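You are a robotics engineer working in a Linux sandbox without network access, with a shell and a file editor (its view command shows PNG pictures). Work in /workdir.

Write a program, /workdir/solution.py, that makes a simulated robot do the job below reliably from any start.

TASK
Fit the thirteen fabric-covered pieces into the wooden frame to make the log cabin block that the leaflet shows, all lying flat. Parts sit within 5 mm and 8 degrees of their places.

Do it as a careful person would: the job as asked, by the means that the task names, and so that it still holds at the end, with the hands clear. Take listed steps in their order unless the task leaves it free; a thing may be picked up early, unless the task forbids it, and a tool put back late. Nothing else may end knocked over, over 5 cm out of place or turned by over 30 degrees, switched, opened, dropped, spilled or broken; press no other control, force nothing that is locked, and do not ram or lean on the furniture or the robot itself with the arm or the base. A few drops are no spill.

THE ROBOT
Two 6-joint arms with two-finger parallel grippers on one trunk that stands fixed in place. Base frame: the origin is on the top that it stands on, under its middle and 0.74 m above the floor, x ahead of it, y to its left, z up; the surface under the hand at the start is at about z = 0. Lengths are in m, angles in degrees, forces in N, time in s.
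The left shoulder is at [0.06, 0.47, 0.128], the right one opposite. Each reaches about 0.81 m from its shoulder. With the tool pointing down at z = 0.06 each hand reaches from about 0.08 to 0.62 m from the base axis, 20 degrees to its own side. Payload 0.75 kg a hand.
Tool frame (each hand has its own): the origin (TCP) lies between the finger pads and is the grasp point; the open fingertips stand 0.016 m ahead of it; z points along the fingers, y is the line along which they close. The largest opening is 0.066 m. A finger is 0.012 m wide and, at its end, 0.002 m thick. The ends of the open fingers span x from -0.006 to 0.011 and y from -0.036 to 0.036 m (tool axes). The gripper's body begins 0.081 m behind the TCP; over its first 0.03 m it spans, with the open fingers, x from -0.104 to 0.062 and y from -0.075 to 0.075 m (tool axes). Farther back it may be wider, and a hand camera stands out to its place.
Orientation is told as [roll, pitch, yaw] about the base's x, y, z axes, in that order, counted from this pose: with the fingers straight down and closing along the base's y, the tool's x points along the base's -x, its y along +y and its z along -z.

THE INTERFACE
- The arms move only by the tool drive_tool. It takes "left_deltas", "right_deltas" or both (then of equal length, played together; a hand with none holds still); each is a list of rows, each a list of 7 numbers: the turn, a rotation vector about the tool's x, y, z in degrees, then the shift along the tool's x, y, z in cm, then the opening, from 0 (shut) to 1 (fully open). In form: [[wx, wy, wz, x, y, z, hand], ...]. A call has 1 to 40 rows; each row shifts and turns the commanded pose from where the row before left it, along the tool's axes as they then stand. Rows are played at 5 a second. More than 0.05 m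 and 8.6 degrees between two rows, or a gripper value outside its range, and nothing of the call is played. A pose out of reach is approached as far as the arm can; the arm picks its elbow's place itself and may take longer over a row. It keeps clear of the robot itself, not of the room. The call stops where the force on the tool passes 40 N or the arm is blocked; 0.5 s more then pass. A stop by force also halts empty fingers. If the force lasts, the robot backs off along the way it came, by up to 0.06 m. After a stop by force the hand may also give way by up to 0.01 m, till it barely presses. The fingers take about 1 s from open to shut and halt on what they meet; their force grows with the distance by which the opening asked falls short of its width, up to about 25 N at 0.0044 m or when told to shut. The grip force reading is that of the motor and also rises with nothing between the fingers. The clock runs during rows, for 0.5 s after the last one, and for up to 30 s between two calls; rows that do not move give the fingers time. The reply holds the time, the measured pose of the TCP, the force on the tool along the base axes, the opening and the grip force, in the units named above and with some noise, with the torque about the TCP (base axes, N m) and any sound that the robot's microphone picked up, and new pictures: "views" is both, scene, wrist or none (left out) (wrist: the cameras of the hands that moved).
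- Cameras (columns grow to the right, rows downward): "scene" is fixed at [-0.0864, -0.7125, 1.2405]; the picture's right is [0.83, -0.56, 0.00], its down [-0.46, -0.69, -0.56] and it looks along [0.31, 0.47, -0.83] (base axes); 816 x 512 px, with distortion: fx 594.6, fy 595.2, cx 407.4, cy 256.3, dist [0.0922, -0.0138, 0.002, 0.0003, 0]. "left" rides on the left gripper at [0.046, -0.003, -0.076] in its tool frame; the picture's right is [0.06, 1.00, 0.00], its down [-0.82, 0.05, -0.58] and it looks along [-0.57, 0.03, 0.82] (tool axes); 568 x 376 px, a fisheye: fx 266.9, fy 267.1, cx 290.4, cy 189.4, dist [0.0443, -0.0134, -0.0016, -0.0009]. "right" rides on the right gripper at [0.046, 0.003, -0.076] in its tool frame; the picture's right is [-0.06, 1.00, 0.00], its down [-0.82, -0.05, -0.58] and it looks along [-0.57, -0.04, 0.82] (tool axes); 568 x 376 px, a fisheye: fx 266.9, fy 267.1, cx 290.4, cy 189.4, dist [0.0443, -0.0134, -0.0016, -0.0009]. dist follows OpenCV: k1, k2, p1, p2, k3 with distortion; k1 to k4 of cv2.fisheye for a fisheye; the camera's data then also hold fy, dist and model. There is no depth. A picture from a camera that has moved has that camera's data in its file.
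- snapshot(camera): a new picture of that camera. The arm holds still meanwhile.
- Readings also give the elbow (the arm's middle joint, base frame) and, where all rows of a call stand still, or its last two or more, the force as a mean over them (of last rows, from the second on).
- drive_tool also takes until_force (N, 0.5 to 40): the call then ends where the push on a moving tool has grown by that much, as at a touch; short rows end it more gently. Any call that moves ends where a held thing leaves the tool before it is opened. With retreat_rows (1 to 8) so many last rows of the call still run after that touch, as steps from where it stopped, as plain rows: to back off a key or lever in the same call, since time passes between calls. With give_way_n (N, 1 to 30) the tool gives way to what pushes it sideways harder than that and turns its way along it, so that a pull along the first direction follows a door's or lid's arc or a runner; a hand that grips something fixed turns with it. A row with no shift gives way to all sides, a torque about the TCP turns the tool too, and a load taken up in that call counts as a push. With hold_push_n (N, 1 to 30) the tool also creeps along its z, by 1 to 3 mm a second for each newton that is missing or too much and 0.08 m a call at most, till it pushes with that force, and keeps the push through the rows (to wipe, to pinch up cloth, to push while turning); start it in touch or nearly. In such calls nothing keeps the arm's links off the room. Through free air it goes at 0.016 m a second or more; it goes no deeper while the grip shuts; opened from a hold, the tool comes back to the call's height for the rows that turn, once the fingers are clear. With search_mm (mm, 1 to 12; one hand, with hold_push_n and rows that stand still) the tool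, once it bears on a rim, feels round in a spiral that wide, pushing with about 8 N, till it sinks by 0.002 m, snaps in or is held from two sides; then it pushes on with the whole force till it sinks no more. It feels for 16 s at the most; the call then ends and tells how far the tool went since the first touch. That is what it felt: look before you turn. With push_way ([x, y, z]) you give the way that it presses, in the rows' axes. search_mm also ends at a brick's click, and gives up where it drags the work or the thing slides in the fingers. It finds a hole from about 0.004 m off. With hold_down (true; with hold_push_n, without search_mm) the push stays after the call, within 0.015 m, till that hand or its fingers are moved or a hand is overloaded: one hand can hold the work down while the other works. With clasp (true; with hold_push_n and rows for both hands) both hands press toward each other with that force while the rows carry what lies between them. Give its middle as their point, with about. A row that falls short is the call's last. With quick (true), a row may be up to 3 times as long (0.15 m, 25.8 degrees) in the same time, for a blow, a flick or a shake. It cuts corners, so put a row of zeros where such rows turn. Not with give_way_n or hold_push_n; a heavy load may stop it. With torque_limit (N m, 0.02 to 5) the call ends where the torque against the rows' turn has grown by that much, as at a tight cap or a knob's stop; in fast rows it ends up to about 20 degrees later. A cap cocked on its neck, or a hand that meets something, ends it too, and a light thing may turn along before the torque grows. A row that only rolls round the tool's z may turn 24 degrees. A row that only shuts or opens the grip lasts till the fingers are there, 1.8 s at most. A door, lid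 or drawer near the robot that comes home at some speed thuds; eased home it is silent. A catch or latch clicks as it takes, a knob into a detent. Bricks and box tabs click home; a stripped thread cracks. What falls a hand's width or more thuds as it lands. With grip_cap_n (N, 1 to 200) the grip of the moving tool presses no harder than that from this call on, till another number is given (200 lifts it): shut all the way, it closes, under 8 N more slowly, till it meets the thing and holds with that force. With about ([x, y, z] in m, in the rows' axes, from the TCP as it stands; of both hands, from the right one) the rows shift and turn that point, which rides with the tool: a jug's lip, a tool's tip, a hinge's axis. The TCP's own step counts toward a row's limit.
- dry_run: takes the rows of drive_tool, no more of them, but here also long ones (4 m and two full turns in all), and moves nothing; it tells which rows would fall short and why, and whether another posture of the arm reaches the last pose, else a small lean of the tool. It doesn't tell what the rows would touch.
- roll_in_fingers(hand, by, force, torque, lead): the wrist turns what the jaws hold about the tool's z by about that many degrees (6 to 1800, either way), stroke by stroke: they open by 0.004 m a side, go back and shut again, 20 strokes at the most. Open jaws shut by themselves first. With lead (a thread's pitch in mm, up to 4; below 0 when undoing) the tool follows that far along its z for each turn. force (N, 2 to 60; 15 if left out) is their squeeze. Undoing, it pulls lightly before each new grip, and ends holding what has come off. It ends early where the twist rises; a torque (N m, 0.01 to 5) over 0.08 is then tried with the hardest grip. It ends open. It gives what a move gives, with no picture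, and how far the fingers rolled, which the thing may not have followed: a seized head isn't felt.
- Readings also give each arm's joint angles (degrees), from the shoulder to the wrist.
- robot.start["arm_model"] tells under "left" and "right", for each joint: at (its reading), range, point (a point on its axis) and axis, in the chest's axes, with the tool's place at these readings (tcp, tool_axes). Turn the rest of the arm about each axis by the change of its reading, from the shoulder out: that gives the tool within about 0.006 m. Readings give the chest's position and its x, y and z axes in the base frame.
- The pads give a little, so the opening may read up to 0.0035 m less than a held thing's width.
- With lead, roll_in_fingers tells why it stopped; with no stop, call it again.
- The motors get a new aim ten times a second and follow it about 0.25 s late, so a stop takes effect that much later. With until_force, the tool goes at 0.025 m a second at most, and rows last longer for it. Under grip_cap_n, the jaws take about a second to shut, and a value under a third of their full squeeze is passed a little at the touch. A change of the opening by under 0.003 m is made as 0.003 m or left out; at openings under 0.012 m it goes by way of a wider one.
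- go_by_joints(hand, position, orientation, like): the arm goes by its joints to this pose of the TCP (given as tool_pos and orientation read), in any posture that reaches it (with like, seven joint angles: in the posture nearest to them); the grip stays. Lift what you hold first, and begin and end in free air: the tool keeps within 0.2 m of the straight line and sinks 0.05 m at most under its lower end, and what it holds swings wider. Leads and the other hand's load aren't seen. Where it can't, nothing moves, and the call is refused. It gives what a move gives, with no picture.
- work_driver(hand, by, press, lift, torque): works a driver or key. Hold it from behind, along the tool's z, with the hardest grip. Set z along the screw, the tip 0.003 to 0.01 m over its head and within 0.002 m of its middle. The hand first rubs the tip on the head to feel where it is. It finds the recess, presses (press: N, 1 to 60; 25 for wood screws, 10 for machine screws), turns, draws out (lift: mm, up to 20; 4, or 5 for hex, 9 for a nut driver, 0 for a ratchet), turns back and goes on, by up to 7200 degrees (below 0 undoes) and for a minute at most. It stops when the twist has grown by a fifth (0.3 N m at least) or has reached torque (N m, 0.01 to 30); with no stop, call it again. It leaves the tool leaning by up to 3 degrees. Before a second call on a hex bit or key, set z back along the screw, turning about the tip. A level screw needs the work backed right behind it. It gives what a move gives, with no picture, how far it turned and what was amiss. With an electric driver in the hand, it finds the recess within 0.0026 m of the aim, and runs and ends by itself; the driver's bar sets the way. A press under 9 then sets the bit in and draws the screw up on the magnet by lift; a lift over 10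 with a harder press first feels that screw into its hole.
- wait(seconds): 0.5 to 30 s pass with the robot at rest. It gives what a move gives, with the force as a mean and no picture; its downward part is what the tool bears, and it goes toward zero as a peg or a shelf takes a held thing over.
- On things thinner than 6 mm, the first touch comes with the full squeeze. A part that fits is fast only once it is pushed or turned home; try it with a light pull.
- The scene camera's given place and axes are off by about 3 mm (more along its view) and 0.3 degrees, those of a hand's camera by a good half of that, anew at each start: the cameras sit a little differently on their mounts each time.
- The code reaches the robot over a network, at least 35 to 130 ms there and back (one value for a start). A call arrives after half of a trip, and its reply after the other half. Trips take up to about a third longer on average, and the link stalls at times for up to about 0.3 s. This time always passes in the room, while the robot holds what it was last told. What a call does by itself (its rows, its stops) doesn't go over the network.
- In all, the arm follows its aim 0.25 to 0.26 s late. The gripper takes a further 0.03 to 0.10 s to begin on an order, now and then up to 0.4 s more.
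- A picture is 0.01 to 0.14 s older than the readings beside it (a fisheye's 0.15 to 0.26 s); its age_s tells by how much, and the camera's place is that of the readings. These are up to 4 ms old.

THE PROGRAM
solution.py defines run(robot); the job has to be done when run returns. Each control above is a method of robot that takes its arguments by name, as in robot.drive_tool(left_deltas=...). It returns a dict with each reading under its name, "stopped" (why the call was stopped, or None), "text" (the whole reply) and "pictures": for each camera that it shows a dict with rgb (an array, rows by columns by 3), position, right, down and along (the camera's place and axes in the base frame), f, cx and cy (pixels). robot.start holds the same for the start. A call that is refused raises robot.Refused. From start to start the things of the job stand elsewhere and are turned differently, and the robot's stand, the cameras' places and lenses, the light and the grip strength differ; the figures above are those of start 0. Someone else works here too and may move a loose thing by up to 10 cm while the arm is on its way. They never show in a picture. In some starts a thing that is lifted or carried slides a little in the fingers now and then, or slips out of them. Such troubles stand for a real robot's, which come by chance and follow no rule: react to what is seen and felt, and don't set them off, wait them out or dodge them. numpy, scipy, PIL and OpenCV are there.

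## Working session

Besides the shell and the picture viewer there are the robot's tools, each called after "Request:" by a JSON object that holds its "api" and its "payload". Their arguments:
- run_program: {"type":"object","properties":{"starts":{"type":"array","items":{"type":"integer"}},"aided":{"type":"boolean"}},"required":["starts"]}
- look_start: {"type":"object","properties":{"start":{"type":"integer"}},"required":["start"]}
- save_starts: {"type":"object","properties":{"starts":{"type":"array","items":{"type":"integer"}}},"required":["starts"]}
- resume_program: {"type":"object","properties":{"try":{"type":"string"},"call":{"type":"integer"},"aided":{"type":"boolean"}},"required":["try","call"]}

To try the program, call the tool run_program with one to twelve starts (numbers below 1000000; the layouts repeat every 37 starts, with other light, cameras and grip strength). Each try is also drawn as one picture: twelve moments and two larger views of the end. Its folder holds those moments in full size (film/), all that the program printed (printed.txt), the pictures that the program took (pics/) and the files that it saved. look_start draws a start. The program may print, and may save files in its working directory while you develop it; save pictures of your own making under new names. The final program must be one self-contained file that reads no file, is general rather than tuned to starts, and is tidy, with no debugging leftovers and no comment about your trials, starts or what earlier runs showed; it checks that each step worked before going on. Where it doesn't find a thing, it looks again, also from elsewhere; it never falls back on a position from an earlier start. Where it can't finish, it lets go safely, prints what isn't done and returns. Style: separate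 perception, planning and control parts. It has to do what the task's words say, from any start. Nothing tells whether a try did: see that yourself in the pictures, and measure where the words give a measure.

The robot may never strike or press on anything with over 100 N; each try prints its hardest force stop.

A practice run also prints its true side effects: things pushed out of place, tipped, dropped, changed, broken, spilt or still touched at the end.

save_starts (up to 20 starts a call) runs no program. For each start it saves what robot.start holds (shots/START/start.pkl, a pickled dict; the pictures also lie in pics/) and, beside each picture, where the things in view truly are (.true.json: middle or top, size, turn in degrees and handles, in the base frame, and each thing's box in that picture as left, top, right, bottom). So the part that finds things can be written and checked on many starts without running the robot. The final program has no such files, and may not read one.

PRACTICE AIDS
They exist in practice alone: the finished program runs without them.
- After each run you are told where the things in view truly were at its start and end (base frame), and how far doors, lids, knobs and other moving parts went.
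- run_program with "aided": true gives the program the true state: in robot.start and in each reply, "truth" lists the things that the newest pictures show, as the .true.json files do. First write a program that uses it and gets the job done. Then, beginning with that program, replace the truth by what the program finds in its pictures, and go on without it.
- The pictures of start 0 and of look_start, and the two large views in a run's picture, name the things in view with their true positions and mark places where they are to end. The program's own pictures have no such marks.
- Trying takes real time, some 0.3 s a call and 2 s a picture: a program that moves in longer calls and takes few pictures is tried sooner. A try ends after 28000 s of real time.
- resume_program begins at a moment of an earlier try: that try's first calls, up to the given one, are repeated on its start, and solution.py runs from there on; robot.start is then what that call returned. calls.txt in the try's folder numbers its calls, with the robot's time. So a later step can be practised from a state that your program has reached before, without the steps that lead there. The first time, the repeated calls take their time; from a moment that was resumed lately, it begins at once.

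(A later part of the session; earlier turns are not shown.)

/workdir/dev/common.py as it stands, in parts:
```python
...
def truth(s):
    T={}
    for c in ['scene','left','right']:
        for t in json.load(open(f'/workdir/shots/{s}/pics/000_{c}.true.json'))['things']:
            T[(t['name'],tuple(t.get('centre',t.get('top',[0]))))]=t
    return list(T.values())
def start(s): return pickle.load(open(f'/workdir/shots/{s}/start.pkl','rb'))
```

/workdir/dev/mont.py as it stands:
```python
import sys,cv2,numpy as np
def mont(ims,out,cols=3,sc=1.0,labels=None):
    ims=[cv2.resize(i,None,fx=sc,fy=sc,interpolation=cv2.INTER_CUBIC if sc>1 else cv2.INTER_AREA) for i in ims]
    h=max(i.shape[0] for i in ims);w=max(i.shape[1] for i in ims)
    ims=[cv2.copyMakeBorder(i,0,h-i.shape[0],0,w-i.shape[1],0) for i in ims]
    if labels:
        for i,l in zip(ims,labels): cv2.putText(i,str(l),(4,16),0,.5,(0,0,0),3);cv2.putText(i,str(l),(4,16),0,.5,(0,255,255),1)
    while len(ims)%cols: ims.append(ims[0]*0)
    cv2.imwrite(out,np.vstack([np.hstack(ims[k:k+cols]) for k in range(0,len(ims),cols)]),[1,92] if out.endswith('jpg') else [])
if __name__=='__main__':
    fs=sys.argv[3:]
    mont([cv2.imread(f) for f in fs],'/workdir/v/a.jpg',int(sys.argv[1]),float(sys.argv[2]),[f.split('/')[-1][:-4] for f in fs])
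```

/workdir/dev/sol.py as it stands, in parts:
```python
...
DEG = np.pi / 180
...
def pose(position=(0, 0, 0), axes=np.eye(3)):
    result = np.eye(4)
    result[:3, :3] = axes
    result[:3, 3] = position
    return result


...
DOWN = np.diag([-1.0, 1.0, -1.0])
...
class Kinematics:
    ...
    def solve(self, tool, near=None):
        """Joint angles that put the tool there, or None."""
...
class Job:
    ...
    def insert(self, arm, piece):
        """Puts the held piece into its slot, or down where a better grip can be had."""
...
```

```bash
cd /workdir && cat src/b_cam.py src/c_colour.py
```

```text
# ---------------------------------------------------------------------------
# Perception: cameras and the mat's grid
# ---------------------------------------------------------------------------

class View:
    """A hand camera's fisheye picture and the pose it was taken from."""

    def __init__(self, picture):
        axes = np.column_stack([picture["right"], picture["down"], picture["along"]])
        self.pose = pose(picture["position"], Rotation.from_matrix(axes).as_matrix())
        self.focal = np.array([picture["f"], picture["fy"]])
        self.centre = np.array([picture["cx"], picture["cy"]])
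        self.lens = np.r_[np.asarray(picture["dist"])[::-1], 1.0]
        self.rgb = np.ascontiguousarray(picture["rgb"], np.uint8)
        self.smooth = cv2.GaussianBlur(self.rgb.astype(np.float32), (0, 0), 0.7)
        self.materials = self.open = None

    def project(self, points):
        local = (np.asarray(points) - self.pose[:3, 3]) @ self.pose[:3, :3]
        radius = np.hypot(local[..., 0], local[..., 1]) + 1e-12
        angle = np.minimum(np.arctan2(radius, local[..., 2]), 1.5)
        scale = angle * np.polyval(self.lens, angle ** 2) / radius
        return local[..., :2] * scale[..., None] * self.focal + self.centre

    def rays(self, pixels):
        plane = (np.asarray(pixels, float) - self.centre) / self.focal
        radius = np.linalg.norm(plane, axis=-1, keepdims=True) + 1e-12
        angle = radius
        for _ in range(6):
            angle = radius / np.polyval(self.lens, angle ** 2)
        local = np.concatenate([plane * np.sin(angle) / radius, np.cos(angle)], -1)
        return local @ self.pose[:3, :3].T

    def mask_fingers(self, mount, gap):
        """Marks what the fingers hide. mount: the camera's pose in the tool's axes."""
        height, width = self.rgb.shape[:2]
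        pixels = np.dstack(np.meshgrid(np.arange(0, width, 2), np.arange(0, height, 2)))
        rays, (x, y, z) = self.rays(pixels) @ self.pose[:3, :3] @ mount[:3, :3].T, mount[:3, 3]
        behind = np.maximum(-rays[..., 0], 1e-3)
        near_side, far_side = (np.abs(y + rays[..., 1] * (x - face) / behind) - gap / 2 for face in (7 * MM, -5 * MM))
        depth = z + rays[..., 2] * (x - 7 * MM) / behind
        fingers = (far_side > -1.2 * MM) & (depth < FINGERTIP + 7 * MM - 0.62 * np.clip(near_side, 0, 55 * MM))
        rim = np.linalg.norm((pixels - self.centre) / self.focal, axis=-1) > 1.08
        self.open = cv2.resize((~(fingers | rim)).astype(np.uint8), (width, height), interpolation=cv2.INTER_NEAREST)
        self.open[:3] = self.open[-3:] = self.open[:, :3] = self.open[:, -3:] = 0

    def shows(self, pixels):
        column, row = (np.clip(np.rint(pixels[..., k]), 0, self.open.shape[1 - k] - 1).astype(int) for k in (0, 1))
        return self.open[row, column] > 0


def sample(image, pixels):
    pixels = pixels.astype(np.float32)
    return cv2.remap(image, pixels[..., 0], pixels[..., 1], cv2.INTER_LINEAR, borderMode=cv2.BORDER_REPLICATE)


def mat_mask(rgb):
    red, green, blue = np.moveaxis(cv2.medianBlur(rgb, 7) + np.float32(4), -1, 0)
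    mat = (green > 1.12 * red) & (green > 1.04 * blue) & (green > 40)
    return cv2.erode(mat.astype(np.uint8), np.ones((5, 5), np.uint8)) > 0


def grid_line_points(rgb):
    """Pixels on the mat's printed lines, and each line's direction there."""
    light = cv2.GaussianBlur(np.log(rgb[..., :2].sum(-1, np.float32) + 8), (0, 0), 1.2)
    gx, gy = (cv2.Sobel(light, cv2.CV_32F, *order) / 8 for order in ((1, 0), (0, 1)))
    xx, yy, xy = (cv2.Sobel(light, cv2.CV_32F, *order) / 4 for order in ((2, 0), (0, 2), (1, 1)))
    spread = np.hypot((xx - yy) / 2, xy)
    across, along = (xx + yy) / 2 - spread, (xx + yy) / 2 + spread
    angle = 0.5 * np.arctan2(-2 * xy, yy - xx)
    normal = np.dstack([np.cos(angle), np.sin(angle)])
    crest = -normal * ((gx * normal[..., 0] + gy * normal[..., 1]) / np.minimum(across, -1e-6))[..., None]
    ridge = mat_mask(rgb) & (across < -0.004) & (np.abs(along) < -0.4 * across) & (np.abs(crest).max(-1) <= 0.5)
    ridge[:4] = ridge[-4:] = ridge[:, :4] = ridge[:, -4:] = False
    pixels = np.argwhere(ridge)[:, ::-1] + crest[ridge]
    if len(pixels) < 100:
        return pixels[:0], pixels[:0]
    weight = (ridge * -across).astype(np.float32)
    cos, sin = (cv2.GaussianBlur(weight * f(2 * angle), (0, 0), 2)[ridge] for f in (np.cos, np.sin))
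    angle = 0.5 * np.arctan2(sin, cos)
    way = np.c_[-np.sin(angle), np.cos(angle)]
    tree = cKDTree(pixels)
    straight, ends = np.ones(len(pixels), bool), []
    for reach in (6, -6):
        miss, other = tree.query(pixels + reach * way)
        straight &= (miss < 1.2) & (np.abs((way[other] * way).sum(1)) > 0.95)
        ends.append(pixels[other])
    return pixels[straight], unit(ends[0] - ends[1])[straight]


def square_to_grid(planes):
    """The turn that lays the lines' viewing planes along x and y, and the axis that crosses each line."""
    total = np.eye(3)
    for scale in (0.12, 0.08, 0.05, 0.035, 0.025, 0.02, 0.02):
        normals = planes @ total.T
        crossing = (np.abs(normals[:, 1]) > np.abs(normals[:, 0])).astype(int)
        way = np.eye(3)[1 - crossing]
        miss, slope = (normals * way).sum(1), np.cross(normals, way)
        weighted = slope.T / (1 + (miss / scale) ** 2) ** 2
        total = turn(-np.linalg.solve(weighted @ slope + 0.05 * np.eye(3), weighted @ miss)) @ total
    return total, crossing, np.abs(miss) < 0.12


def grid_phase(rays, crossing, height):
    """The tilt and the position at which the lines repeat most nearly at the grid's pitch."""
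    thin = slice(None, None, max(1, len(rays) // 300))
    rays, crossing = rays[thin], crossing[thin]
    heights = height + np.arange(-20, 20, 2) * MM
    best = (-1, None, None)
    for tilt in itertools.product(np.arange(-1.6, 1.7, 0.8) * DEG, repeat=2):
        tilted = turn(np.r_[tilt, 0])
        turned = rays @ tilted.T
        slope = turned[np.arange(len(rays)), crossing] / -turned[:, 2]
        waves = np.exp(2j * np.pi / GRID_PITCH * np.outer(heights, slope)) @ np.eye(2)[crossing]
        strength = np.abs(waves).sum(1)
        k = strength.argmax()
        if strength[k] > best[0]:
            best = strength[k], tilted, np.r_[-np.angle(waves[k]) / (2 * np.pi) * GRID_PITCH, heights[k]]
    return best[1:]


def locate_on_grid(view):
    """The camera's pose and its covariance, in the grid cell nearest to view.pose; None if the grid is unclear."""
    pixels, way = grid_line_points(view.rgb)
    rays = view.rays(pixels)
    steep = rays[:, 2] < -0.45
    if steep.sum() < 100:
        return None
    rays = rays[steep]
    total, crossing, fits = square_to_grid(unit(np.cross(rays, view.rays(pixels + way / 2)[steep])))
    rays, crossing = rays[fits], crossing[fits]
    if len(rays) < 100:
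        return None
    tilt, place = grid_phase(rays @ total.T, crossing, view.pose[2, 3])
    total, index = tilt @ total, np.arange(len(rays))
    for scale in (3, 2, 1.2, 0.8, 0.6, 0.5, 0.5, 0.5):
        turned = rays @ total.T
        reach = -place[2] / turned[:, 2:]
        line = np.round((place + turned * reach)[index, crossing] / GRID_PITCH) * GRID_PITCH
        planes = unit(np.eye(3)[crossing] * place[2] + np.outer(line - place[crossing], Z))
        miss = (planes * turned).sum(1) * view.focal[0]
        slope = np.c_[planes / reach, np.cross(turned, planes)] * view.focal[0]
        weighted = slope.T / (1 + (miss / scale) ** 2) ** 2
        information = weighted @ slope + 1e-3 * np.eye(6)
        step = -np.linalg.solve(information, weighted @ miss)
        place, total = place + step[:3], turn(step[3:]) @ total
    if np.mean(np.abs(miss) < 0.8) < 0.78:
        return None
    place[:2] = view.pose[:2, 3] + wrapped(place[:2] - view.pose[:2, 3], GRID_PITCH)
    return pose(place + Z * GRID_HEIGHT, total @ view.pose[:3, :3]), np.linalg.inv(information)


# ---------------------------------------------------------------------------
# Perception: materials and outlines
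# ---------------------------------------------------------------------------

# Hue and its tolerance in degrees, and the least saturation, in log chroma about white.
HUES = {"blue": (127, 18, 0.19), "purple": (58, 9, 0.3), "pink": (31, 18, 0.12), "red": (1, 10, 0.2),
        "teal": (180, 14, 0.13), "yellow": (-85, 16, 0.37), "wood": (-77, 34, 0.11), "rail": (-29, 14, 0.16),
        "mat": (-140, 26, 0.2)}
WHITE_IN_PRINT = ("pink", "teal", "red")
WHITE_OVER_MAT = np.array([0.29, 0.0, 0.18])


def ramp(value, zero, one):
    return np.clip((value - zero) / (one - zero), 0, 1).astype(np.float32)


def mat_colour(rgb):
    """The mat's log colour, which serves as the camera's white balance; None if too little of it shows."""
    mat = mat_mask(rgb)
    return np.median(np.log(rgb[mat] + 4.0), 0) if mat.sum() > 4000 else None


def material_maps(rgb, mat):
    """For each material, how much each pixel looks like it, from 0 to 1."""
    log = np.log(cv2.GaussianBlur(rgb.astype(np.float32), (0, 0), 0.7) + 4) - mat.astype(np.float32)
    light = log.mean(-1)
    red, green, blue = np.moveaxis(log - WHITE_OVER_MAT.astype(np.float32), -1, 0)
    saturation, hue = np.hypot(red - green, blue - green), np.arctan2(blue - green, red - green) / DEG
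    lit = ramp(light, -1.3, -0.9)
    maps = {name: lit * ramp(saturation, 0.7 * least, 1.3 * least) * ramp(np.abs(wrapped(hue - aim, 360)), width + 3, width - 3)
            for name, (aim, width, least) in HUES.items()}
    maps["white"] = ramp(saturation + 0.04 * ramp(light, 0.1, 0.4), 0.16, 0.1) * ramp(light, -0.35, 0.05)
    maps["wood"] *= 1 - maps["yellow"]
    maps["ground"], maps["light"] = np.maximum(maps["mat"], maps["wood"]), 1.5 * light
    return maps


@dataclass
class Box:
    pose: np.ndarray
    size: np.ndarray
    material: str
    marks: np.ndarray = None

    def edge_points(self, spacing):
        """Points along the twelve edges, and the edges' directions."""
        points, ways = [], []
        for axis in range(3):
            length = self.size[axis] - 5 * MM
            steps = np.linspace(-length / 2, length / 2, max(2, round(length / spacing) + 1))
            for signs in itertools.product((-0.5, 0.5), repeat=2):
                middle = np.insert(signs, axis, 0) * self.size
                points.append(middle + np.outer(steps, np.eye(3)[axis]))
                ways.append(np.tile(np.eye(3)[axis], (len(steps), 1)))
        return transform(self.pose, np.vstack(points)), np.vstack(ways) @ self.pose[:3, :3].T

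    def entry(self, origin, rays):
        """How far each ray goes before it enters the box (infinite if it misses), and the axis of that face."""
        origin, rays = transform(inverse(self.pose), origin), rays @ self.pose[:3, :3] + 1e-12
        first, second = (-self.size / 2 - origin) / rays, (self.size / 2 - origin) / rays
        near, leave = np.minimum(first, second), np.maximum(first, second).min(-1)
        enter = near.max(-1)
        return np.where((enter < leave) & (enter > 0), enter, np.inf), near.argmax(-1)

    def distance(self, points):
        outside = np.abs(transform(inverse(self.pose), points)) - self.size / 2
        return np.linalg.norm(np.maximum(outside, 0), axis=-1) + np.minimum(outside.max(-1), 0)

    def ground_distance(self, points):
        """The distance as seen from above, for a box that lies about level."""
        return self.distance(points * (1, 1, 0) + Z * self.pose[2, 3])

    def placed(self, parent):
        return Box(parent @ self.pose, self.size, self.material, self.marks)


def pattern_marks(view, box):
    """Where the print on a box's top changes colour: points, and steps of 1 mm toward its main colour, in the box's axes."""
    pitch = 0.5 * MM
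    x, y = (np.arange(-half + MM, half - MM, pitch) for half in box.size[:2] / 2)
    points = np.stack(np.broadcast_arrays(x[None], y[:, None], box.size[2] / 2), -1)
    pixels = view.project(transform(box.pose, points))
    colour, main = sample(view.smooth, pixels), cv2.GaussianBlur(sample(view.materials[box.material], pixels), (0, 0), 1.5)
    rise = np.dstack([cv2.Sobel(main, cv2.CV_32F, *order) for order in ((1, 0), (0, 1))] + [0 * main])
    edges = (cv2.Canny(colour.astype(np.uint8), 40, 80) > 0) & (np.linalg.norm(rise, axis=-1) > 0.7) & view.shows(pixels)
    edges[:3] = edges[-3:] = edges[:, :3] = edges[:, -3:] = False
    marks = np.stack([points[edges], unit(rise[edges]) * MM], 1)
    return marks[np.random.default_rng(0).permutation(len(marks))[:int(box.size[0] / MM)]]


def cast(view, pixels, boxes):
    """The material first met behind each pixel, whether its face points up, and its distance."""
    rays = view.rays(pixels)
    material, upward, distance = np.full(len(rays), "ground", "U8"), np.zeros(len(rays)), np.full(len(rays), 9.0)
    for box in boxes:
        reach, face = box.entry(view.pose[:3, 3], rays)
        nearer = reach < distance
        material[nearer], upward[nearer], distance[nearer] = box.material, np.abs(box.pose[2, face[nearer]]), reach[nearer]
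    return material, upward > 0.7, distance


class Outline:
    """The borders between materials, and the creases, that a group of boxes would show in a view."""

    def __init__(self, view, boxes, where, others, spacing):
        self.view = view
        boxes = [box.placed(where) for box in boxes]
        points, ways = (np.vstack(part) for part in zip(*(box.edge_points(spacing) for box in boxes)))
        pixels = view.project(points)
        normals = unit(view.project(points + ways * MM) - pixels)[:, ::-1] * (1, -1)
        probes = pixels + np.array([0, -0.5, 0.5, -3.5, 3.5])[:, None, None] * normals
        material, top, distance = (part.reshape(5, -1) for part in cast(view, probes.reshape(-1, 2), [*boxes, *others]))
        seen = view.shows(pixels) & (distance[0] > np.linalg.norm(points - view.pose[:3, 3], axis=1) - MM)
        border = material[1] != material[2]
        keep = seen & (border | (top[1] != top[2])) & (material[1:3] == material[3:]).all(0)
        trust = np.where((top[1:3] != top[3:]).any(0), 0.1, np.where(border & (top[1] | top[2]), 1, 0.4))
        sides = np.where(border, material[1:3], np.where(top[1:3], "light", ""))
        parts = [(points[keep], normals[keep], sides[:, keep].T, trust[keep], np.zeros(keep.sum(), bool))]
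        parts += [self.printed(box) for box in boxes if box.marks is not None]
        points, self.normals, self.sides, self.trust, self.is_mark = (np.concatenate(part) for part in zip(*parts))
        self.pixels = view.project(points)
        moves = [transform(nudged(where, step) @ inverse(where), points) for step in np.eye(6) * 1e-5]
        self.slope = np.array([((view.project(move) - self.pixels) * self.normals).sum(1) for move in moves]).T / 1e-5

    def printed(self, box):
        points, steps = box.marks[:, 0], box.marks[:, 1]
        pixels, inward, beside = (self.view.project(transform(box.pose, points + step)) for step in (0, steps, np.cross(Z, steps)))
        normals = unit(beside - pixels)[:, ::-1] * (1, -1)
        scale = ((pixels - inward) * normals).sum(1)
        keep = self.view.shows(pixels) & (np.abs(scale) > 0.9)
        count = keep.sum()
        return (transform(box.pose, points[keep]), (normals * np.sign(scale)[:, None])[keep],
                np.tile([box.material, ""], (count, 1)), np.ones(count), np.ones(count, bool))

    def across(self, offsets):
        return self.pixels[:, None] + self.normals[:, None] * offsets[:, None]

    def step_profile(self, reach, width):
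        """For each point and whole-pixel offset, how well the materials change there as they should."""
        pixels = self.across(np.arange(-reach - width + 0.5, reach + width))
        maps, before = self.view.materials, np.zeros(pixels.shape[:2], np.float32)
        white = sample(maps["white"], pixels) * ~self.is_mark[:, None]
        for names, sign in zip(self.sides.T, (1, -1)):
            for name in set(names) - {""}:
                rows = names == name
                likeness = sample(maps[name], pixels[rows])
                before[rows] += sign * (np.maximum(likeness, 0.6 * white[rows]) if name in WHITE_IN_PRINT else likeness)
        total = np.pad(np.cumsum(before, 1), ((0, 0), (1, 0)))
        return np.clip((2 * total[:, width:-width] - total[:, :-2 * width] - total[:, 2 * width:]) / width, -0.5, 1)

    def measure(self):
        """For each point: the offset of the sharpest change of colour, its weight, its say, and whether it is as foretold."""
        steps = np.arange(-3, 3.1, 0.5)
        colours = sample(self.view.smooth, self.across(steps))
        change = colours[:, -3:].mean(1) - colours[:, :3].mean(1)
        rate = np.einsum("nkc,nc->nk", colours[:, 2:] - colours[:, :-2], unit(change))
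        rate = np.maximum(rate - 0.5 * rate.max(1, keepdims=True), 0) + 1e-6
        offsets = rate @ steps[1:-1] / rate.sum(1)
        match = ramp(self.step_profile(1, 3).max(1), 0.05, 0.4)
        weight = self.trust * match * ramp(np.linalg.norm(change, axis=1), 10, 40)
        return offsets, weight, self.trust, (match > 0.5) & (np.abs(offsets) < 1.2)


@dataclass
class Fit:
    pose: np.ndarray
    covariance: np.ndarray
    quality: float
    support: float


def search_outlines(outlines, spread, offset, rng):
    """The step that best lays the outlines on the pictures' borders, by the cross-entropy method."""
    reach, prior = 24, np.linalg.inv(spread)
    profile = np.vstack([outline.step_profile(reach, 4) for outline in outlines])
    slope, trust = np.vstack([outline.slope for outline in outlines]), np.concatenate([outline.trust for outline in outlines])
    mean, scatter, index = offset, spread * 1.5, np.arange(len(slope))
    for _ in range(7):
        steps = mean + rng.standard_normal((1200, 6)) @ np.linalg.cholesky(scatter).T
        column = np.clip(np.rint(steps @ slope.T) + reach, 0, 2 * reach).astype(int)
        score = 80 * profile[index, column] @ trust / trust.sum() - 0.5 * (((steps - offset) @ prior) * (steps - offset)).sum(1)
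        best = steps[np.argsort(-score)[:40]]
        mean, scatter = best.mean(0), 1.3 * np.cov(best.T) + 1e-3 * spread
    return mean


def on_table(shift, angle):
    """The spread of a thing that stands flat on the table."""
    return [shift, shift, 0.2 * MM, 0.1 * DEG, 0.1 * DEG, angle]


def fit_boxes(views, boxes, guess, spread, others=(), spacing=2.5 * MM):
    """Fits the pose of a rigid group of boxes. spread: the guess's deviations along its own axes."""
    own_axes = np.kron(np.eye(2), guess[:3, :3])
    spread = own_axes @ np.diag(np.square(spread)) @ own_axes.T
    prior, rng, where = np.linalg.inv(spread), np.random.default_rng(0), guess
    for scale in (None, None, 2.0, 1.0, 0.7, 0.7):
        around = [box.placed(where @ inverse(guess)) for box in others]
        outlines = [Outline(view, boxes, where, around, spacing) for view in views]
        outlines = [outline for outline in outlines if len(outline.trust) >= 8]
        if not outlines:
            return Fit(guess, spread, 0.0, 0)
        if scale is None:
            where = nudged(where, search_outlines(outlines, spread, difference(guess, where), rng))
            continue
        offsets, weight, say, agrees = (np.concatenate(part) for part in zip(*(outline.measure() for outline in outlines)))
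        slope = np.vstack([outline.slope for outline in outlines])
        weighted = slope.T * 2 * weight / (1 + (offsets / scale) ** 2)
        covariance = np.linalg.inv(weighted @ slope + prior)
        where = nudged(where, covariance @ (weighted @ offsets + prior @ difference(guess, where)))
    return Fit(where, covariance, say @ agrees / max(say.sum(), 10), weight @ agrees)
```

```bash
cd /workdir; ls dev; cat dev/wrap.py dev/ed.py dev/common.py dev/t19.py dev/sumr.py dev/show; ls v/dump; cat /tmp/d1 /tmp/d2 | tail
```

```text
__pycache__
an1.py
an2.py
an3.py
an4.py
an5.py
an6.py
body.py
build.py
cam.py
common.py
data.py
dims.py
dims2.py
dump.py
e1.py
ed.py
exp1.py
exp2.py
exp_body.py
explib.py
grid.py
kin.py
m1.py
mksets.py
mont.py
rec.py
replay.py
sets.py
show
sol.py
sumr.py
t1.py
t10.py
t11.py
t12.py
t13.py
t14.py
t15.py
t16.py
t17.py
t18.py
t19.py
t2.py
t20.py
t21.py
t22.py
t23.py
t24.py
t25.py
t26.py
t27.py
t3.py
t4.py
t5.py
t6.py
t7.py
t8.py
t9.py
viz.py
wrap.py
"""Practice wrapper: runs sol.run with logging."""
import traceback,time,types,os
import rec
from viz import *
import sol
def fmt(d): return '[%4.1f %4.1f %4.1f|%5.2f %5.2f %5.2f]'%(*d[:3]/MM,*d[3:]/DEG)
def hook(robot,out='.',pictures=True,stream=None):
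    log=stream or open(out+'/notes.txt','w')
    def note(tag,**k):
        s='%d t%.0f %s'%(robot.n,robot.last['clock'],tag)
        if tag=='candidate': s+=' %s %s h%.2f q%.2f c%.2f'%(k['piece'],np.round(k['fit'].pose[:3,3]*1000),k['height'],k['fit'].quality,k['cover'])
        elif tag=='survey': s+=' missing %s'%[str(p) for p in k['scene'].loose if p.pose is None]
        elif tag.startswith('find'): s+=' q%.2f %s %.1f'%(k['fit'].quality,np.round(k['fit'].pose[:2,3]*1000),yaw_of(k['fit'].pose)/DEG)
        elif tag=='plan': g=k['grip'];s+=' %s %s cost %.1f lean %.0f along %.0f roll %.0f'%(k['piece'],g.side,g.cost,g.lean/DEG,g.along/MM,g.roll/DEG)
        elif 'fit' in k:
            f=k['fit'];A=np.kron(np.eye(2),k['guess'][:3,:3]);s+=' q%.2f n%d g%s '%(f.quality,f.support,''.join('%d'%v.on_grid for v in k['views']))+fmt(A.T@difference(f.pose,k['guess']))
            if 'cover' in k: s+=' c%.2f'%k['cover']
            if 'tool' in k: h=inverse(k['tool'])@f.pose;s+=' hand '+fmt(np.r_[h[:3,3],turn_vector(h[:3,:3]@DOWN)])
            if pictures: cv2.imwrite(out+'/n%03d_%s.jpg'%(robot.n,tag),np.hstack([draw(v,k['boxes'],f.pose,k.get('others',())) for v in k['views']]))
        elif tag=='step':
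            arm=k['arm'];ax=arm.reach.scene.slot(k['piece'])[:3,:3];A=np.kron(np.eye(2),ax)
            s+=' %s %s F%s'%(k['k'],fmt(A.T@difference(arm.tool@arm.held,k['end']@arm.held)),np.round(ax.T@robot.last[arm.side+'_force']))
        else: s+=' '+' '.join(fmt(v) if n=='miss' else '%s=%s'%(n,v) for n,v in k.items())
        print(s,file=log,flush=True)
    sol.note=note
def run(robot):
    robot=rec.Rec(robot);hook(robot)
    sol.print=lambda *a:print(*a,file=open('said.txt','a'))
    try: sol.run(robot)
    except Exception: traceback.print_exc(file=open('said.txt','a'));raise
def sub(f,a,b):
    f='/workdir/src/'+dict(a='a_geom',b='b_cam',c='c_colour',d='d_block',e='e_model',f='f_plan',g='g_arm',h='h_job')[f]+'.py'
    s=open(f).read();assert s.count(a)==1,(f,s.count(a),a);open(f,'w').write(s.replace(a,b))
def between(f,a,b,new):
    f='/workdir/src/'+dict(a='a_geom',b='b_cam',c='c_colour',d='d_block',e='e_model',f='f_plan',g='g_arm',h='h_job')[f]+'.py'
    s=open(f).read();assert s.count(a)==1,(f,a);i=s.index(a);j=s.index(b,i+1) if b else len(s);open(f,'w').write(s[:i]+new+s[j:])
import pickle,cv2,numpy as np,json
def truth(s):
    T={}
    for c in ['scene','left','right']:
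        for t in json.load(open(f'/workdir/shots/{s}/pics/000_{c}.true.json'))['things']:
            T[(t['name'],tuple(t.get('centre',t.get('top',[0]))))]=t
    return list(T.values())
def start(s): return pickle.load(open(f'/workdir/shots/{s}/start.pkl','rb'))
from viz import *
from common import *
import sys,time
def scene_of(s):
    T=[t for t in truth(s) if 'yaw' in t];sc=Scene();f=[t for t in T if 'frame' in t['name']][0];sc.frame=flat_pose(*f['centre'][:2],0,(f['yaw']+90)*DEG)
    return sc,T
for s in range(int(sys.argv[1]),37,2):
    sc,T=scene_of(s);st=start(s)
    l=[t for t in T if 'leaflet' in t['name']]
    sc.leaflet=flat_pose(*l[0]['centre'][:2],0,(l[0]['yaw']+90)*DEG)@pose((-.0915,0,0)) if l else flat_pose(.48 if s in(2,25,29) else .52,np.clip(sc.frame[1,3],-.04,.06),0,0)
    R={}
    for side in('left','right'):
        R[side]=Reach(Calibration(Kinematics(st,side),np.eye(4)),sc)
    P=[t for t in T if 'fabric' in t['name']];out=[];t0=time.time()
    opts={p:[flat_pose(*t['centre'],t['yaw']*DEG) for t in P if round(t['size'][0]/CELL)==p.cells] for p in sc.pieces};used={}
    for p in sc.pieces: k=used.get(p.cells,s//2%2 if p.cells<7 else 0);p.pose=opts[p][k];used[p.cells]=1-k
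    for p in sc.pieces:
        G=plan_grips(sc,R,p,p.pose)
        if not G: out.append('%s%d NONE %s'%(p.fabric[:2],p.cells,p.pose[:2,3]))
        else:
            g=G[0]
            if g.cost>2: out.append('%s%d %.1f %s%d%s%s%s'%(p.fabric[:2],p.cells,g.cost,g.side[0],round(g.lean/DEG),'o'*bool(g.along),'r'*bool(g.roll),'S'*(g.placing is None)))
        p.fitted=True
    print(s,'|'.join(out),'%.0fs'%(time.time()-t0),flush=True)
import sys,glob,re,itertools
for d in sorted(glob.glob('/workdir/runs/%s*'%sys.argv[1])):
    try: L=open(d+'/notes.txt').read().splitlines()
    except FileNotFoundError: continue
    ev=[]
    for l in L:
        w=l.split()
        if w[2]=='trouble': ev.append((re.sub(r'-cell piece| piece=|why=','',' '+' '.join(w[3:]))[:90],w[0]))
        elif w[2]=='result':
            m=[float(x) for x in re.findall(r'-?\d+\.\d*',l.split('misfit')[1])]
            ev.append((w[3][6:8]+w[4][0]+('' if max(m)<3 else '!%s'%m),w[0]))
        elif w[2] in('put','pressed','survey'): ev.append((w[2],w[0]))
        elif w[2]=='inside':
            m=[float(x) for x in re.findall(r'-?\d+\.\d*',l.split('misfit')[1].split('rims')[0])];ev.append(('i' if m[0]<3 and max(m[1:])<12 else 'i%s'%[round(x) for x in m],w[0]))
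    out=[]
    for k,g in itertools.groupby(ev,key=lambda e:e[0]):
        g=list(g);out.append(k+('x%d'%len(g) if len(g)>1 else '')+('@'+g[0][1] if len(k)>8 else ''))
    print(d.split('/')[-1],L[-1].split()[1],' '.join(out));print()
#!/bin/bash
awk -v a=$2 -v b=$3 '$1>=a&&$1<=b' /workdir/runs/$1/notes.txt | grep -v candidate | grep -E -v "${4:-^$}" | cut -c1-150 | sed 's/np.float64//g; s/ rims=.*//; s/-cell piece//'; echo
012_start43.pkl
012_start43 379 
```

View /workdir/start0/pics/000_scene.png

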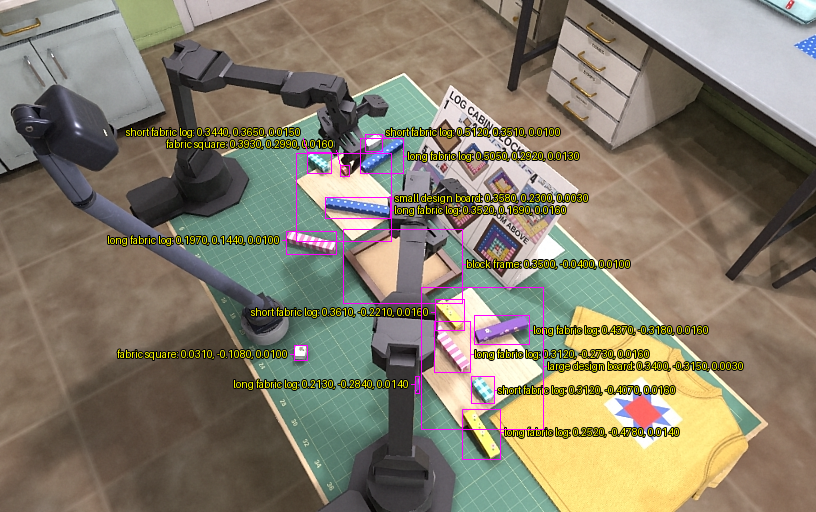

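```bash
cd /workdir && cat > solution.py <<'E'
import sys; sys.path.insert(0,'/workdir/dev')
import wrap
def run(robot): wrap.run(robot)
E
cat dev/body.py dev/t27.py dev/exp_body.py dev/dump.py dev/replay.py dev/rec.py dev/viz.py; ps aux | grep python | head; ls -la v/dump; df -h /workdir | tail -1
```

```text
from viz import *
import glob,re,collections,common
KIN={s:Kinematics(common.start(0),s) for s in('left','right')}
def load():
    B=[];F=[];C=collections.Counter()
    for f in sorted(glob.glob('/workdir/runs/*/body.pkl')):
        for e in pickle.load(open(f,'rb')):
            m=re.search(r'\(row (\d+): ([^;]*); short by ([\d.]+) m and ([\d.]+) deg',e['text'])
            k=int(m[1])-1 if m else len(e['path'])
            C[(e['side'],m[2] if m else e['text'][:30],k>=e['n0'])]+=1
            if 'refused' in e['text']: continue
            for i in range(max(0,k-3),k): F.append((e['side'],e['path'][i],e['J'][i]))
            if m and 'body' in m[2] and k>=e['n0']:
                p,q=e['path'][k-1],e['path'][k];d=float(m[3]);L=np.linalg.norm((q-p)[:3,3])
                b=line(q,p,[min(1.5,d/L)])[0];B.append((e['side'],e['mast'],b,KIN[e['side']].solve(b,e['J'][k]),d,L,unit((q-p)[:3,3])))
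    return B,F,C
if __name__=='__main__':
    B,F,C=load();print(C);print(np.percentile([b[4]/b[5] for b in B],[0,5,25,50,75,95,100]));print(collections.Counter(round(b[4]*1000) for b in B if abs(b[5]-.02)<1e-4))
    # clearance of simple hand points
    for mast in(True,False):
        S=[b for b in B if b[1]==mast and b[3] is not None]
        c=lambda b:np.array([0,0,0.]) if mast else np.array([.06,KIN[b[0]].sign*.47,0])
        print('mast' if mast else 'base',len(S))
        for z in(0,-.04,-.08,-.12,-.16,-.2):
            P=np.array([transform(b[2],Z*z)-c(b) for b in S]);print(z,np.percentile(np.hypot(P[:,0],P[:,1]),[0,5,25,50,75,95,100])*1000)
from body import *
from scipy.optimize import least_squares
S,TB,PB,FF,TF,PF=pickle.load(open('../v/body.pkl','rb'))
ok=np.array([b[3][0]>-65*DEG and b[3][2]>110*DEG for b in S]);TB,PB=TB[ok],PB[ok]
def seg(p,a,b):
    u=b-a;s=np.clip(((p-a)*u).sum(-1)/(u*u).sum(-1),0,1)[...,None];return np.linalg.norm(p-a-s*u,axis=-1)
def clear(x,T,P):
    H=x[4:].reshape(-1,4);H=np.vstack([H,H*(1,-1,1,1)])
    c=np.einsum('nij,kj->nki',T[:,:3,:3],H[:,:3])+T[:,None,:3,3]
    sh=P[:,1][:,None];foot=sh*(1,1,0)+(x[2],0,x[0])
    d=np.stack([seg(c,sh,P[:,2][:,None])-.04,np.linalg.norm(c-foot,axis=-1)-x[1]],-1)-H[:,3][None,:,None]
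    return d.reshape(len(T),-1).min(1)
def res(x): return np.r_[clear(x,TB,PB),np.minimum(clear(x,TF,PF),0)*.7]*1000
x=np.r_[31,116,0,0, 5,9,13,2, 0,40,-36,26, -96,26,-124,11, -2,31,-91,50]/1000
r=least_squares(res,x,loss='soft_l1',f_scale=2,x_scale=.01);x=r.x;print(r.cost,np.round(x[:4]*1000));print(np.round(x[4:].reshape(-1,4)*1000))
print('boundary',np.percentile(clear(x,TB,PB)*1000,[0,1,5,25,50,75,95,99,100]));print('free',np.percentile(clear(x,TF,PF)*1000,[0,.1,1,5]))
e=clear(x,TB,PB)*1000;sg=np.sign(PB[:,1,1]);d=TB[:,:3,3]-PB[:,1];b=np.arctan2(-sg*d[:,1],d[:,0])/DEG
for lo in range(-80,120,20):
    m=(b>=lo)&(b<lo+20)
    if m.sum()>3: print(lo,m.sum(),np.percentile(e[m],[10,50,90]))
from sol import *
import pickle,time,re
def run(robot,N=900):
    sc=Scene();arms={s:Arm(robot,s,sc) for s in('left','right')}
    rng=np.random.default_rng(int(abs(robot.start['left_tool_pos'][0]*1e4+robot.start['right_tool_pos'][1]*1e6)))
    for s,a in arms.items(): a.friction.state[:]=0
    side='left' if rng.random()<.5 else 'right';other=arms['right' if side=='left' else 'left']
    other.travel(viewpoint(other.kinematics.sign,*PARKING))
    a=arms[side];K=a.kinematics;sg=K.sign;out=[]
    while len(out)<N:
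        mast=rng.random()<.5;c=np.array([0,0,0.]) if mast else np.array([.06,sg*.47,0])
        b=rng.uniform(-40,110)*DEG if mast else rng.uniform(-125,75)*DEG
        u=np.array([np.cos(b),sg*np.sin(b),0]);ang=rng.uniform(0,2*np.pi)
        R=turn(np.array([np.cos(ang),np.sin(ang),0])*rng.uniform(0,45)*DEG)@turn(Z*rng.uniform(-np.pi,np.pi))@DOWN
        if rng.random()<.7:
            z=rng.choice([.02,.02,.05,.09,.15]);p0=c+u*.31+Z*z;p1=c+u*.03+Z*z
        else:
            r=rng.uniform(.09,.22);p0=c+u*r+Z*.25;p1=c+u*r+Z*.01
        A,B=pose(p0,R),pose(p1,R)
        path=a.reach.arc(a.tool,A,0,0);path=path[::-1][::len(path)//10+1][::-1];n0=len(path)
        path+=line(A,B,np.arange(1,15)/14);J=[];j=a.joints
        for t in path:
            j=K.solve(t,j)
            if j is None or (j<K.limits[:,0]+DEG).any() or (j>K.limits[:,1]-DEG).any() or j[2]<20*DEG: break
            J.append(j)
        if len(J)<n0+4: continue
        path=path[:len(J)];rows=[];aim=a.aim
        for t in path:
            l=inverse(aim)@t;rows.append([*(turn_vector(l[:3,:3])/DEG).tolist(),*(l[:3,3]*100).tolist(),.55]);aim=t
        try: text=robot.dry_run(**{side+'_deltas':rows})['text']
        except robot.Refused as e: text='refused '+str(e)
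        out.append(dict(side=side,mast=mast,n0=n0,path=path,J=J,text=text))
    pickle.dump(out,open('body.pkl','wb'))
"""dump.py version run... : replays runs and stores the inputs of all fits, with the truth."""
import sys,rec,pickle,importlib.util,cv2,numpy as np,os
spec=importlib.util.spec_from_file_location('old','/workdir/v/sol_%s.py'%sys.argv[1]);old=importlib.util.module_from_spec(spec);sys.modules['old']=old;spec.loader.exec_module(old)
dev=old.Arm.develop
def develop(self,p):
    v=dev(self,p);v.meta=dict(mat=self.mat,mount=self.calibration.mount,gap=self.gap,side=self.side,base=self.calibration.base,truth=getattr(r,'truth',None),n=r.n)
    v.pic={**p,'rgb':cv2.imencode('.png',v.rgb)[1]};return v
old.Arm.develop=develop
B=lambda b:(b.pose,b.size,b.material,b.marks)
for run in sys.argv[2:]:
    r=rec.Replay(run);out=[];why=[]
    def note(tag,**k):
        if 'views' in k:
            out.append(dict(tag=tag,n=r.n,views=[(v.pic,v.pose,v.meta,v.on_grid) for v in k['views']],boxes=[B(b) for b in k['boxes']],others=[B(b) for b in k['others']],guess=k['guess'],pose=k['fit'].pose,q=k['fit'].quality,tool=k.get('tool')))
        if tag=='trouble':
            why.append(k['why'])
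            if why.count('no arm reaches it')>0 or why.count(k['why'])>3: raise rec.End()
    old.note=note;old.print=lambda *a:None
    try: old.run(r)
    except rec.End as e: print(run,r.n,e,flush=True)
    os.makedirs('/workdir/v/dump',exist_ok=True);pickle.dump(out,open('/workdir/v/dump/%s.pkl'%run,'wb'))
import sys,rec,wrap,sol,os
os.makedirs('/workdir/v/replay',exist_ok=True)
r=rec.Replay(sys.argv[1]);wrap.hook(r,'/workdir/v/replay',len(sys.argv)>2,sys.stdout)
try: sol.run(r)
except rec.End as e: print(e)
"""Recording proxy and offline replay."""
import pickle,numpy as np,cv2,zlib
def pack(r):
    r=dict(r)
    if r.get('pictures'):
        r['pictures']={k:{**p,'rgb':cv2.imencode('.png',np.ascontiguousarray(p['rgb']))[1]} for k,p in r['pictures'].items()}
    return r
def unpack(r):
    r=dict(r)
    if r.get('pictures'):
        r['pictures']={k:{**p,'rgb':cv2.imdecode(p['rgb'],1)} for k,p in r['pictures'].items()}
    return r
class Rec:
    def __init__(s,robot):
        s.robot=robot;s.start=robot.start;s.Refused=robot.Refused;s.f=open('log.pkl','wb');pickle.dump(('start',{},pack(s.start)),s.f);s.n=0;s.last=s.start
    def __getattr__(s,name):
        def call(**kw):
            s.n+=1
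            try: r=getattr(s.robot,name)(**kw)
            except s.Refused as e:
                pickle.dump((name,kw,str(e)),s.f);s.f.flush();raise
            pickle.dump((name,kw,pack(r)),s.f);s.f.flush()
            if 'clock' in r: s.last=r
            if r.get('truth'): s.truth=r['truth']
            return r
        return call
def calls(run):
    with open(f'/workdir/runs/{run}/log.pkl','rb') as f:
        while True:
            try: yield pickle.load(f)
            except EOFError: return
class End(BaseException): pass
class Replay:
    class Refused(Exception): pass
    def __init__(s,run):
        s.it=calls(run);s.start=unpack(next(s.it)[2]);s.n=0;s.last=s.start
    def __getattr__(s,name):
        def call(**kw):
            s.n+=1
            try: n,k,r=next(s.it)
            except StopIteration: raise End('log ends')
            if n!=name: raise End(f'diverged at {s.n}: {name} vs {n}')
            if isinstance(r,str): raise s.Refused(r)
            if 'clock' in r: s.last=r
            if r.get('truth'): s.truth=r['truth']
            return unpack(r)
        return call
from sol import *
from mont import mont
import pickle
np.set_printoptions(suppress=True,linewidth=200,precision=2)
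PAL=dict(blue=(255,80,0),purple=(200,0,140),pink=(200,120,255),red=(0,0,255),teal=(220,220,0),yellow=(0,230,255),wood=(110,150,180),mat=(40,90,40),white=(255,255,255),rail=(20,50,130))
def classes(m): return np.clip(sum(m[k][...,None]*np.array(c) for k,c in PAL.items()),0,255).astype(np.uint8)
def dots(im,uv,col,sc=1,r=1):
    for p in uv: cv2.circle(im,tuple(np.round(((p+.5)*sc-.5)*8).astype(int).tolist()),int(r*8),col,-1,cv2.LINE_AA,3)
def draw(view,boxes,where,others=(),sc=2,im=None,col=(0,255,0)):
    if im is None: im=cv2.resize(view.rgb[...,::-1],None,fx=sc,fy=sc,interpolation=cv2.INTER_CUBIC)
    o=Outline(view,boxes,where,others,3*MM);dots(im,o.pixels,col,sc,1);return im
def crop(im,uv,r):
    im=cv2.copyMakeBorder(im,r,r,r,r,0);u,v=np.clip(np.round(uv).astype(int),0,[im.shape[1]-2*r,im.shape[0]-2*r]);return im[v:v+2*r,u:u+2*r].copy()
agent     4711  0.0  0.0   4320  2668 ?        S    16:08   0:00 grep python
total 33548
drwxr-xr-x 2 agent agent     4096 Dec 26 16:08 .
drwxr-xr-x 4 agent agent     4096 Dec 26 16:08 ..
-rw-r--r-- 1 agent agent 18466881 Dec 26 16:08 012_start43.pkl
-rw-r--r-- 1 agent agent 15873205 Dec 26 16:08 012_start72.pkl
/dev/vda        252G  3.5G   78G   5% /
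```

```bash
cd /workdir/dev && python3 - <<'E'
from viz import *
import common
st=common.start(0)
for s in('left','right'):
    K=Kinematics(st,s);print(K.limits/DEG);print(K.points,K.rest/DEG)
T=common.truth(0)
for t in T:
    if 'fabric' not in t['name']: print({k:v for k,v in t.items() if k!='box'})
import time
K=Kinematics(st,'left');t=time.time()
for i in range(200): K.solve(pose((.3,.1,.03),DOWN))
print((time.time()-t)/200)
t=time.time()
for i in range(50): K.solve(pose((.5,-.2,.03),DOWN))
print((time.time()-t)/50)
E
```

```text
[[-175.  175.]
 [-104.   70.]
 [   2.  178.]
 [-175.  175.]
 [-105.  126.]
 [-175.  175.]]
[[0.06 0.47 0.08]
 [0.06 0.47 0.13]
 [0.13 0.38 0.41]
 [0.26 0.22 0.43]
 [0.32 0.15 0.44]
 [0.32 0.15 0.33]] [50.94 11.31 73.85  0.   96.12 50.55]
[[-175.  175.]
 [-104.   70.]
 [   2.  178.]
 [-175.  175.]
 [-105.  126.]
 [-175.  175.]]
[[ 0.06 -0.47  0.08]
 [ 0.06 -0.47  0.13]
 [ 0.15 -0.36  0.4 ]
 [ 0.27 -0.2   0.41]
 [ 0.33 -0.12  0.41]
 [ 0.33 -0.13  0.31]] [51.92 15.83 72.11  0.14 93.36 51.39]
{'name': 'block frame', 'centre': [0.35, -0.04, 0.01], 'size': [0.211, 0.211, 0.02], 'yaw': -90.0, 'tilt': 0, 'foot_top_z': [0.0, 0.02]}
{'name': 'small design board', 'centre': [0.358, 0.23, 0.003], 'size': [0.26, 0.17, 0.006], 'yaw': -85.0, 'tilt': 0, 'foot_top_z': [0.0, 0.006]}
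{'name': 'large design board', 'centre': [0.34, -0.315, 0.003], 'size': [0.26, 0.225, 0.006], 'yaw': -90.0, 'tilt': 0, 'foot_top_z': [0.0, 0.006]}
0.0009174299240112305
0.005922927856445313
```

```bash
cd /workdir && for d in runs/011* runs/012*; do echo -n "$d: "; grep ' shut ' $d/notes.txt | sed 's/.*gap=\([0-9.]*\).*/\1/' | awk '{printf "%.1f ",$1*1000}'; echo; done; ls v/dump
```

```text
runs/011_start0: 23.4 23.4 23.4 23.4 23.4 23.4 23.8 23.4 23.4 23.8 23.8 23.4 
runs/011_start7: 23.5 23.5 23.5 23.5 23.5 23.5 23.5 23.5 23.5 25.3 23.5 23.5 23.5 24.8 23.5 23.5 
runs/012_start37: 23.6 0.0 90000.0 24.8 23.6 23.6 23.6 23.9 23.6 23.6 23.6 23.6 23.6 
runs/012_start39: 23.7 23.7 23.7 23.7 25.8 23.7 23.7 24.3 
runs/012_start42: 23.7 23.7 23.7 0.0 152000.0 
runs/012_start43: 23.8 23.4 23.4 23.4 23.8 23.4 
runs/012_start50: 23.4 23.4 23.4 23.4 23.4 
runs/012_start56: 23.8 24.8 23.5 23.5 
runs/012_start59: 
runs/012_start62: 23.4 
runs/012_start67: 23.7 23.7 23.7 23.7 23.7 23.7 23.7 
runs/012_start72: 23.6 23.6 23.6 23.6 23.6 18.8 285000.0 18.8 296000.0 18.8 310000.0 18.8 324000.0 18.8 335000.0 18.8 346000.0 
012_start39.pkl
012_start43.pkl
012_start50.pkl
012_start56.pkl
012_start72.pkl
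```

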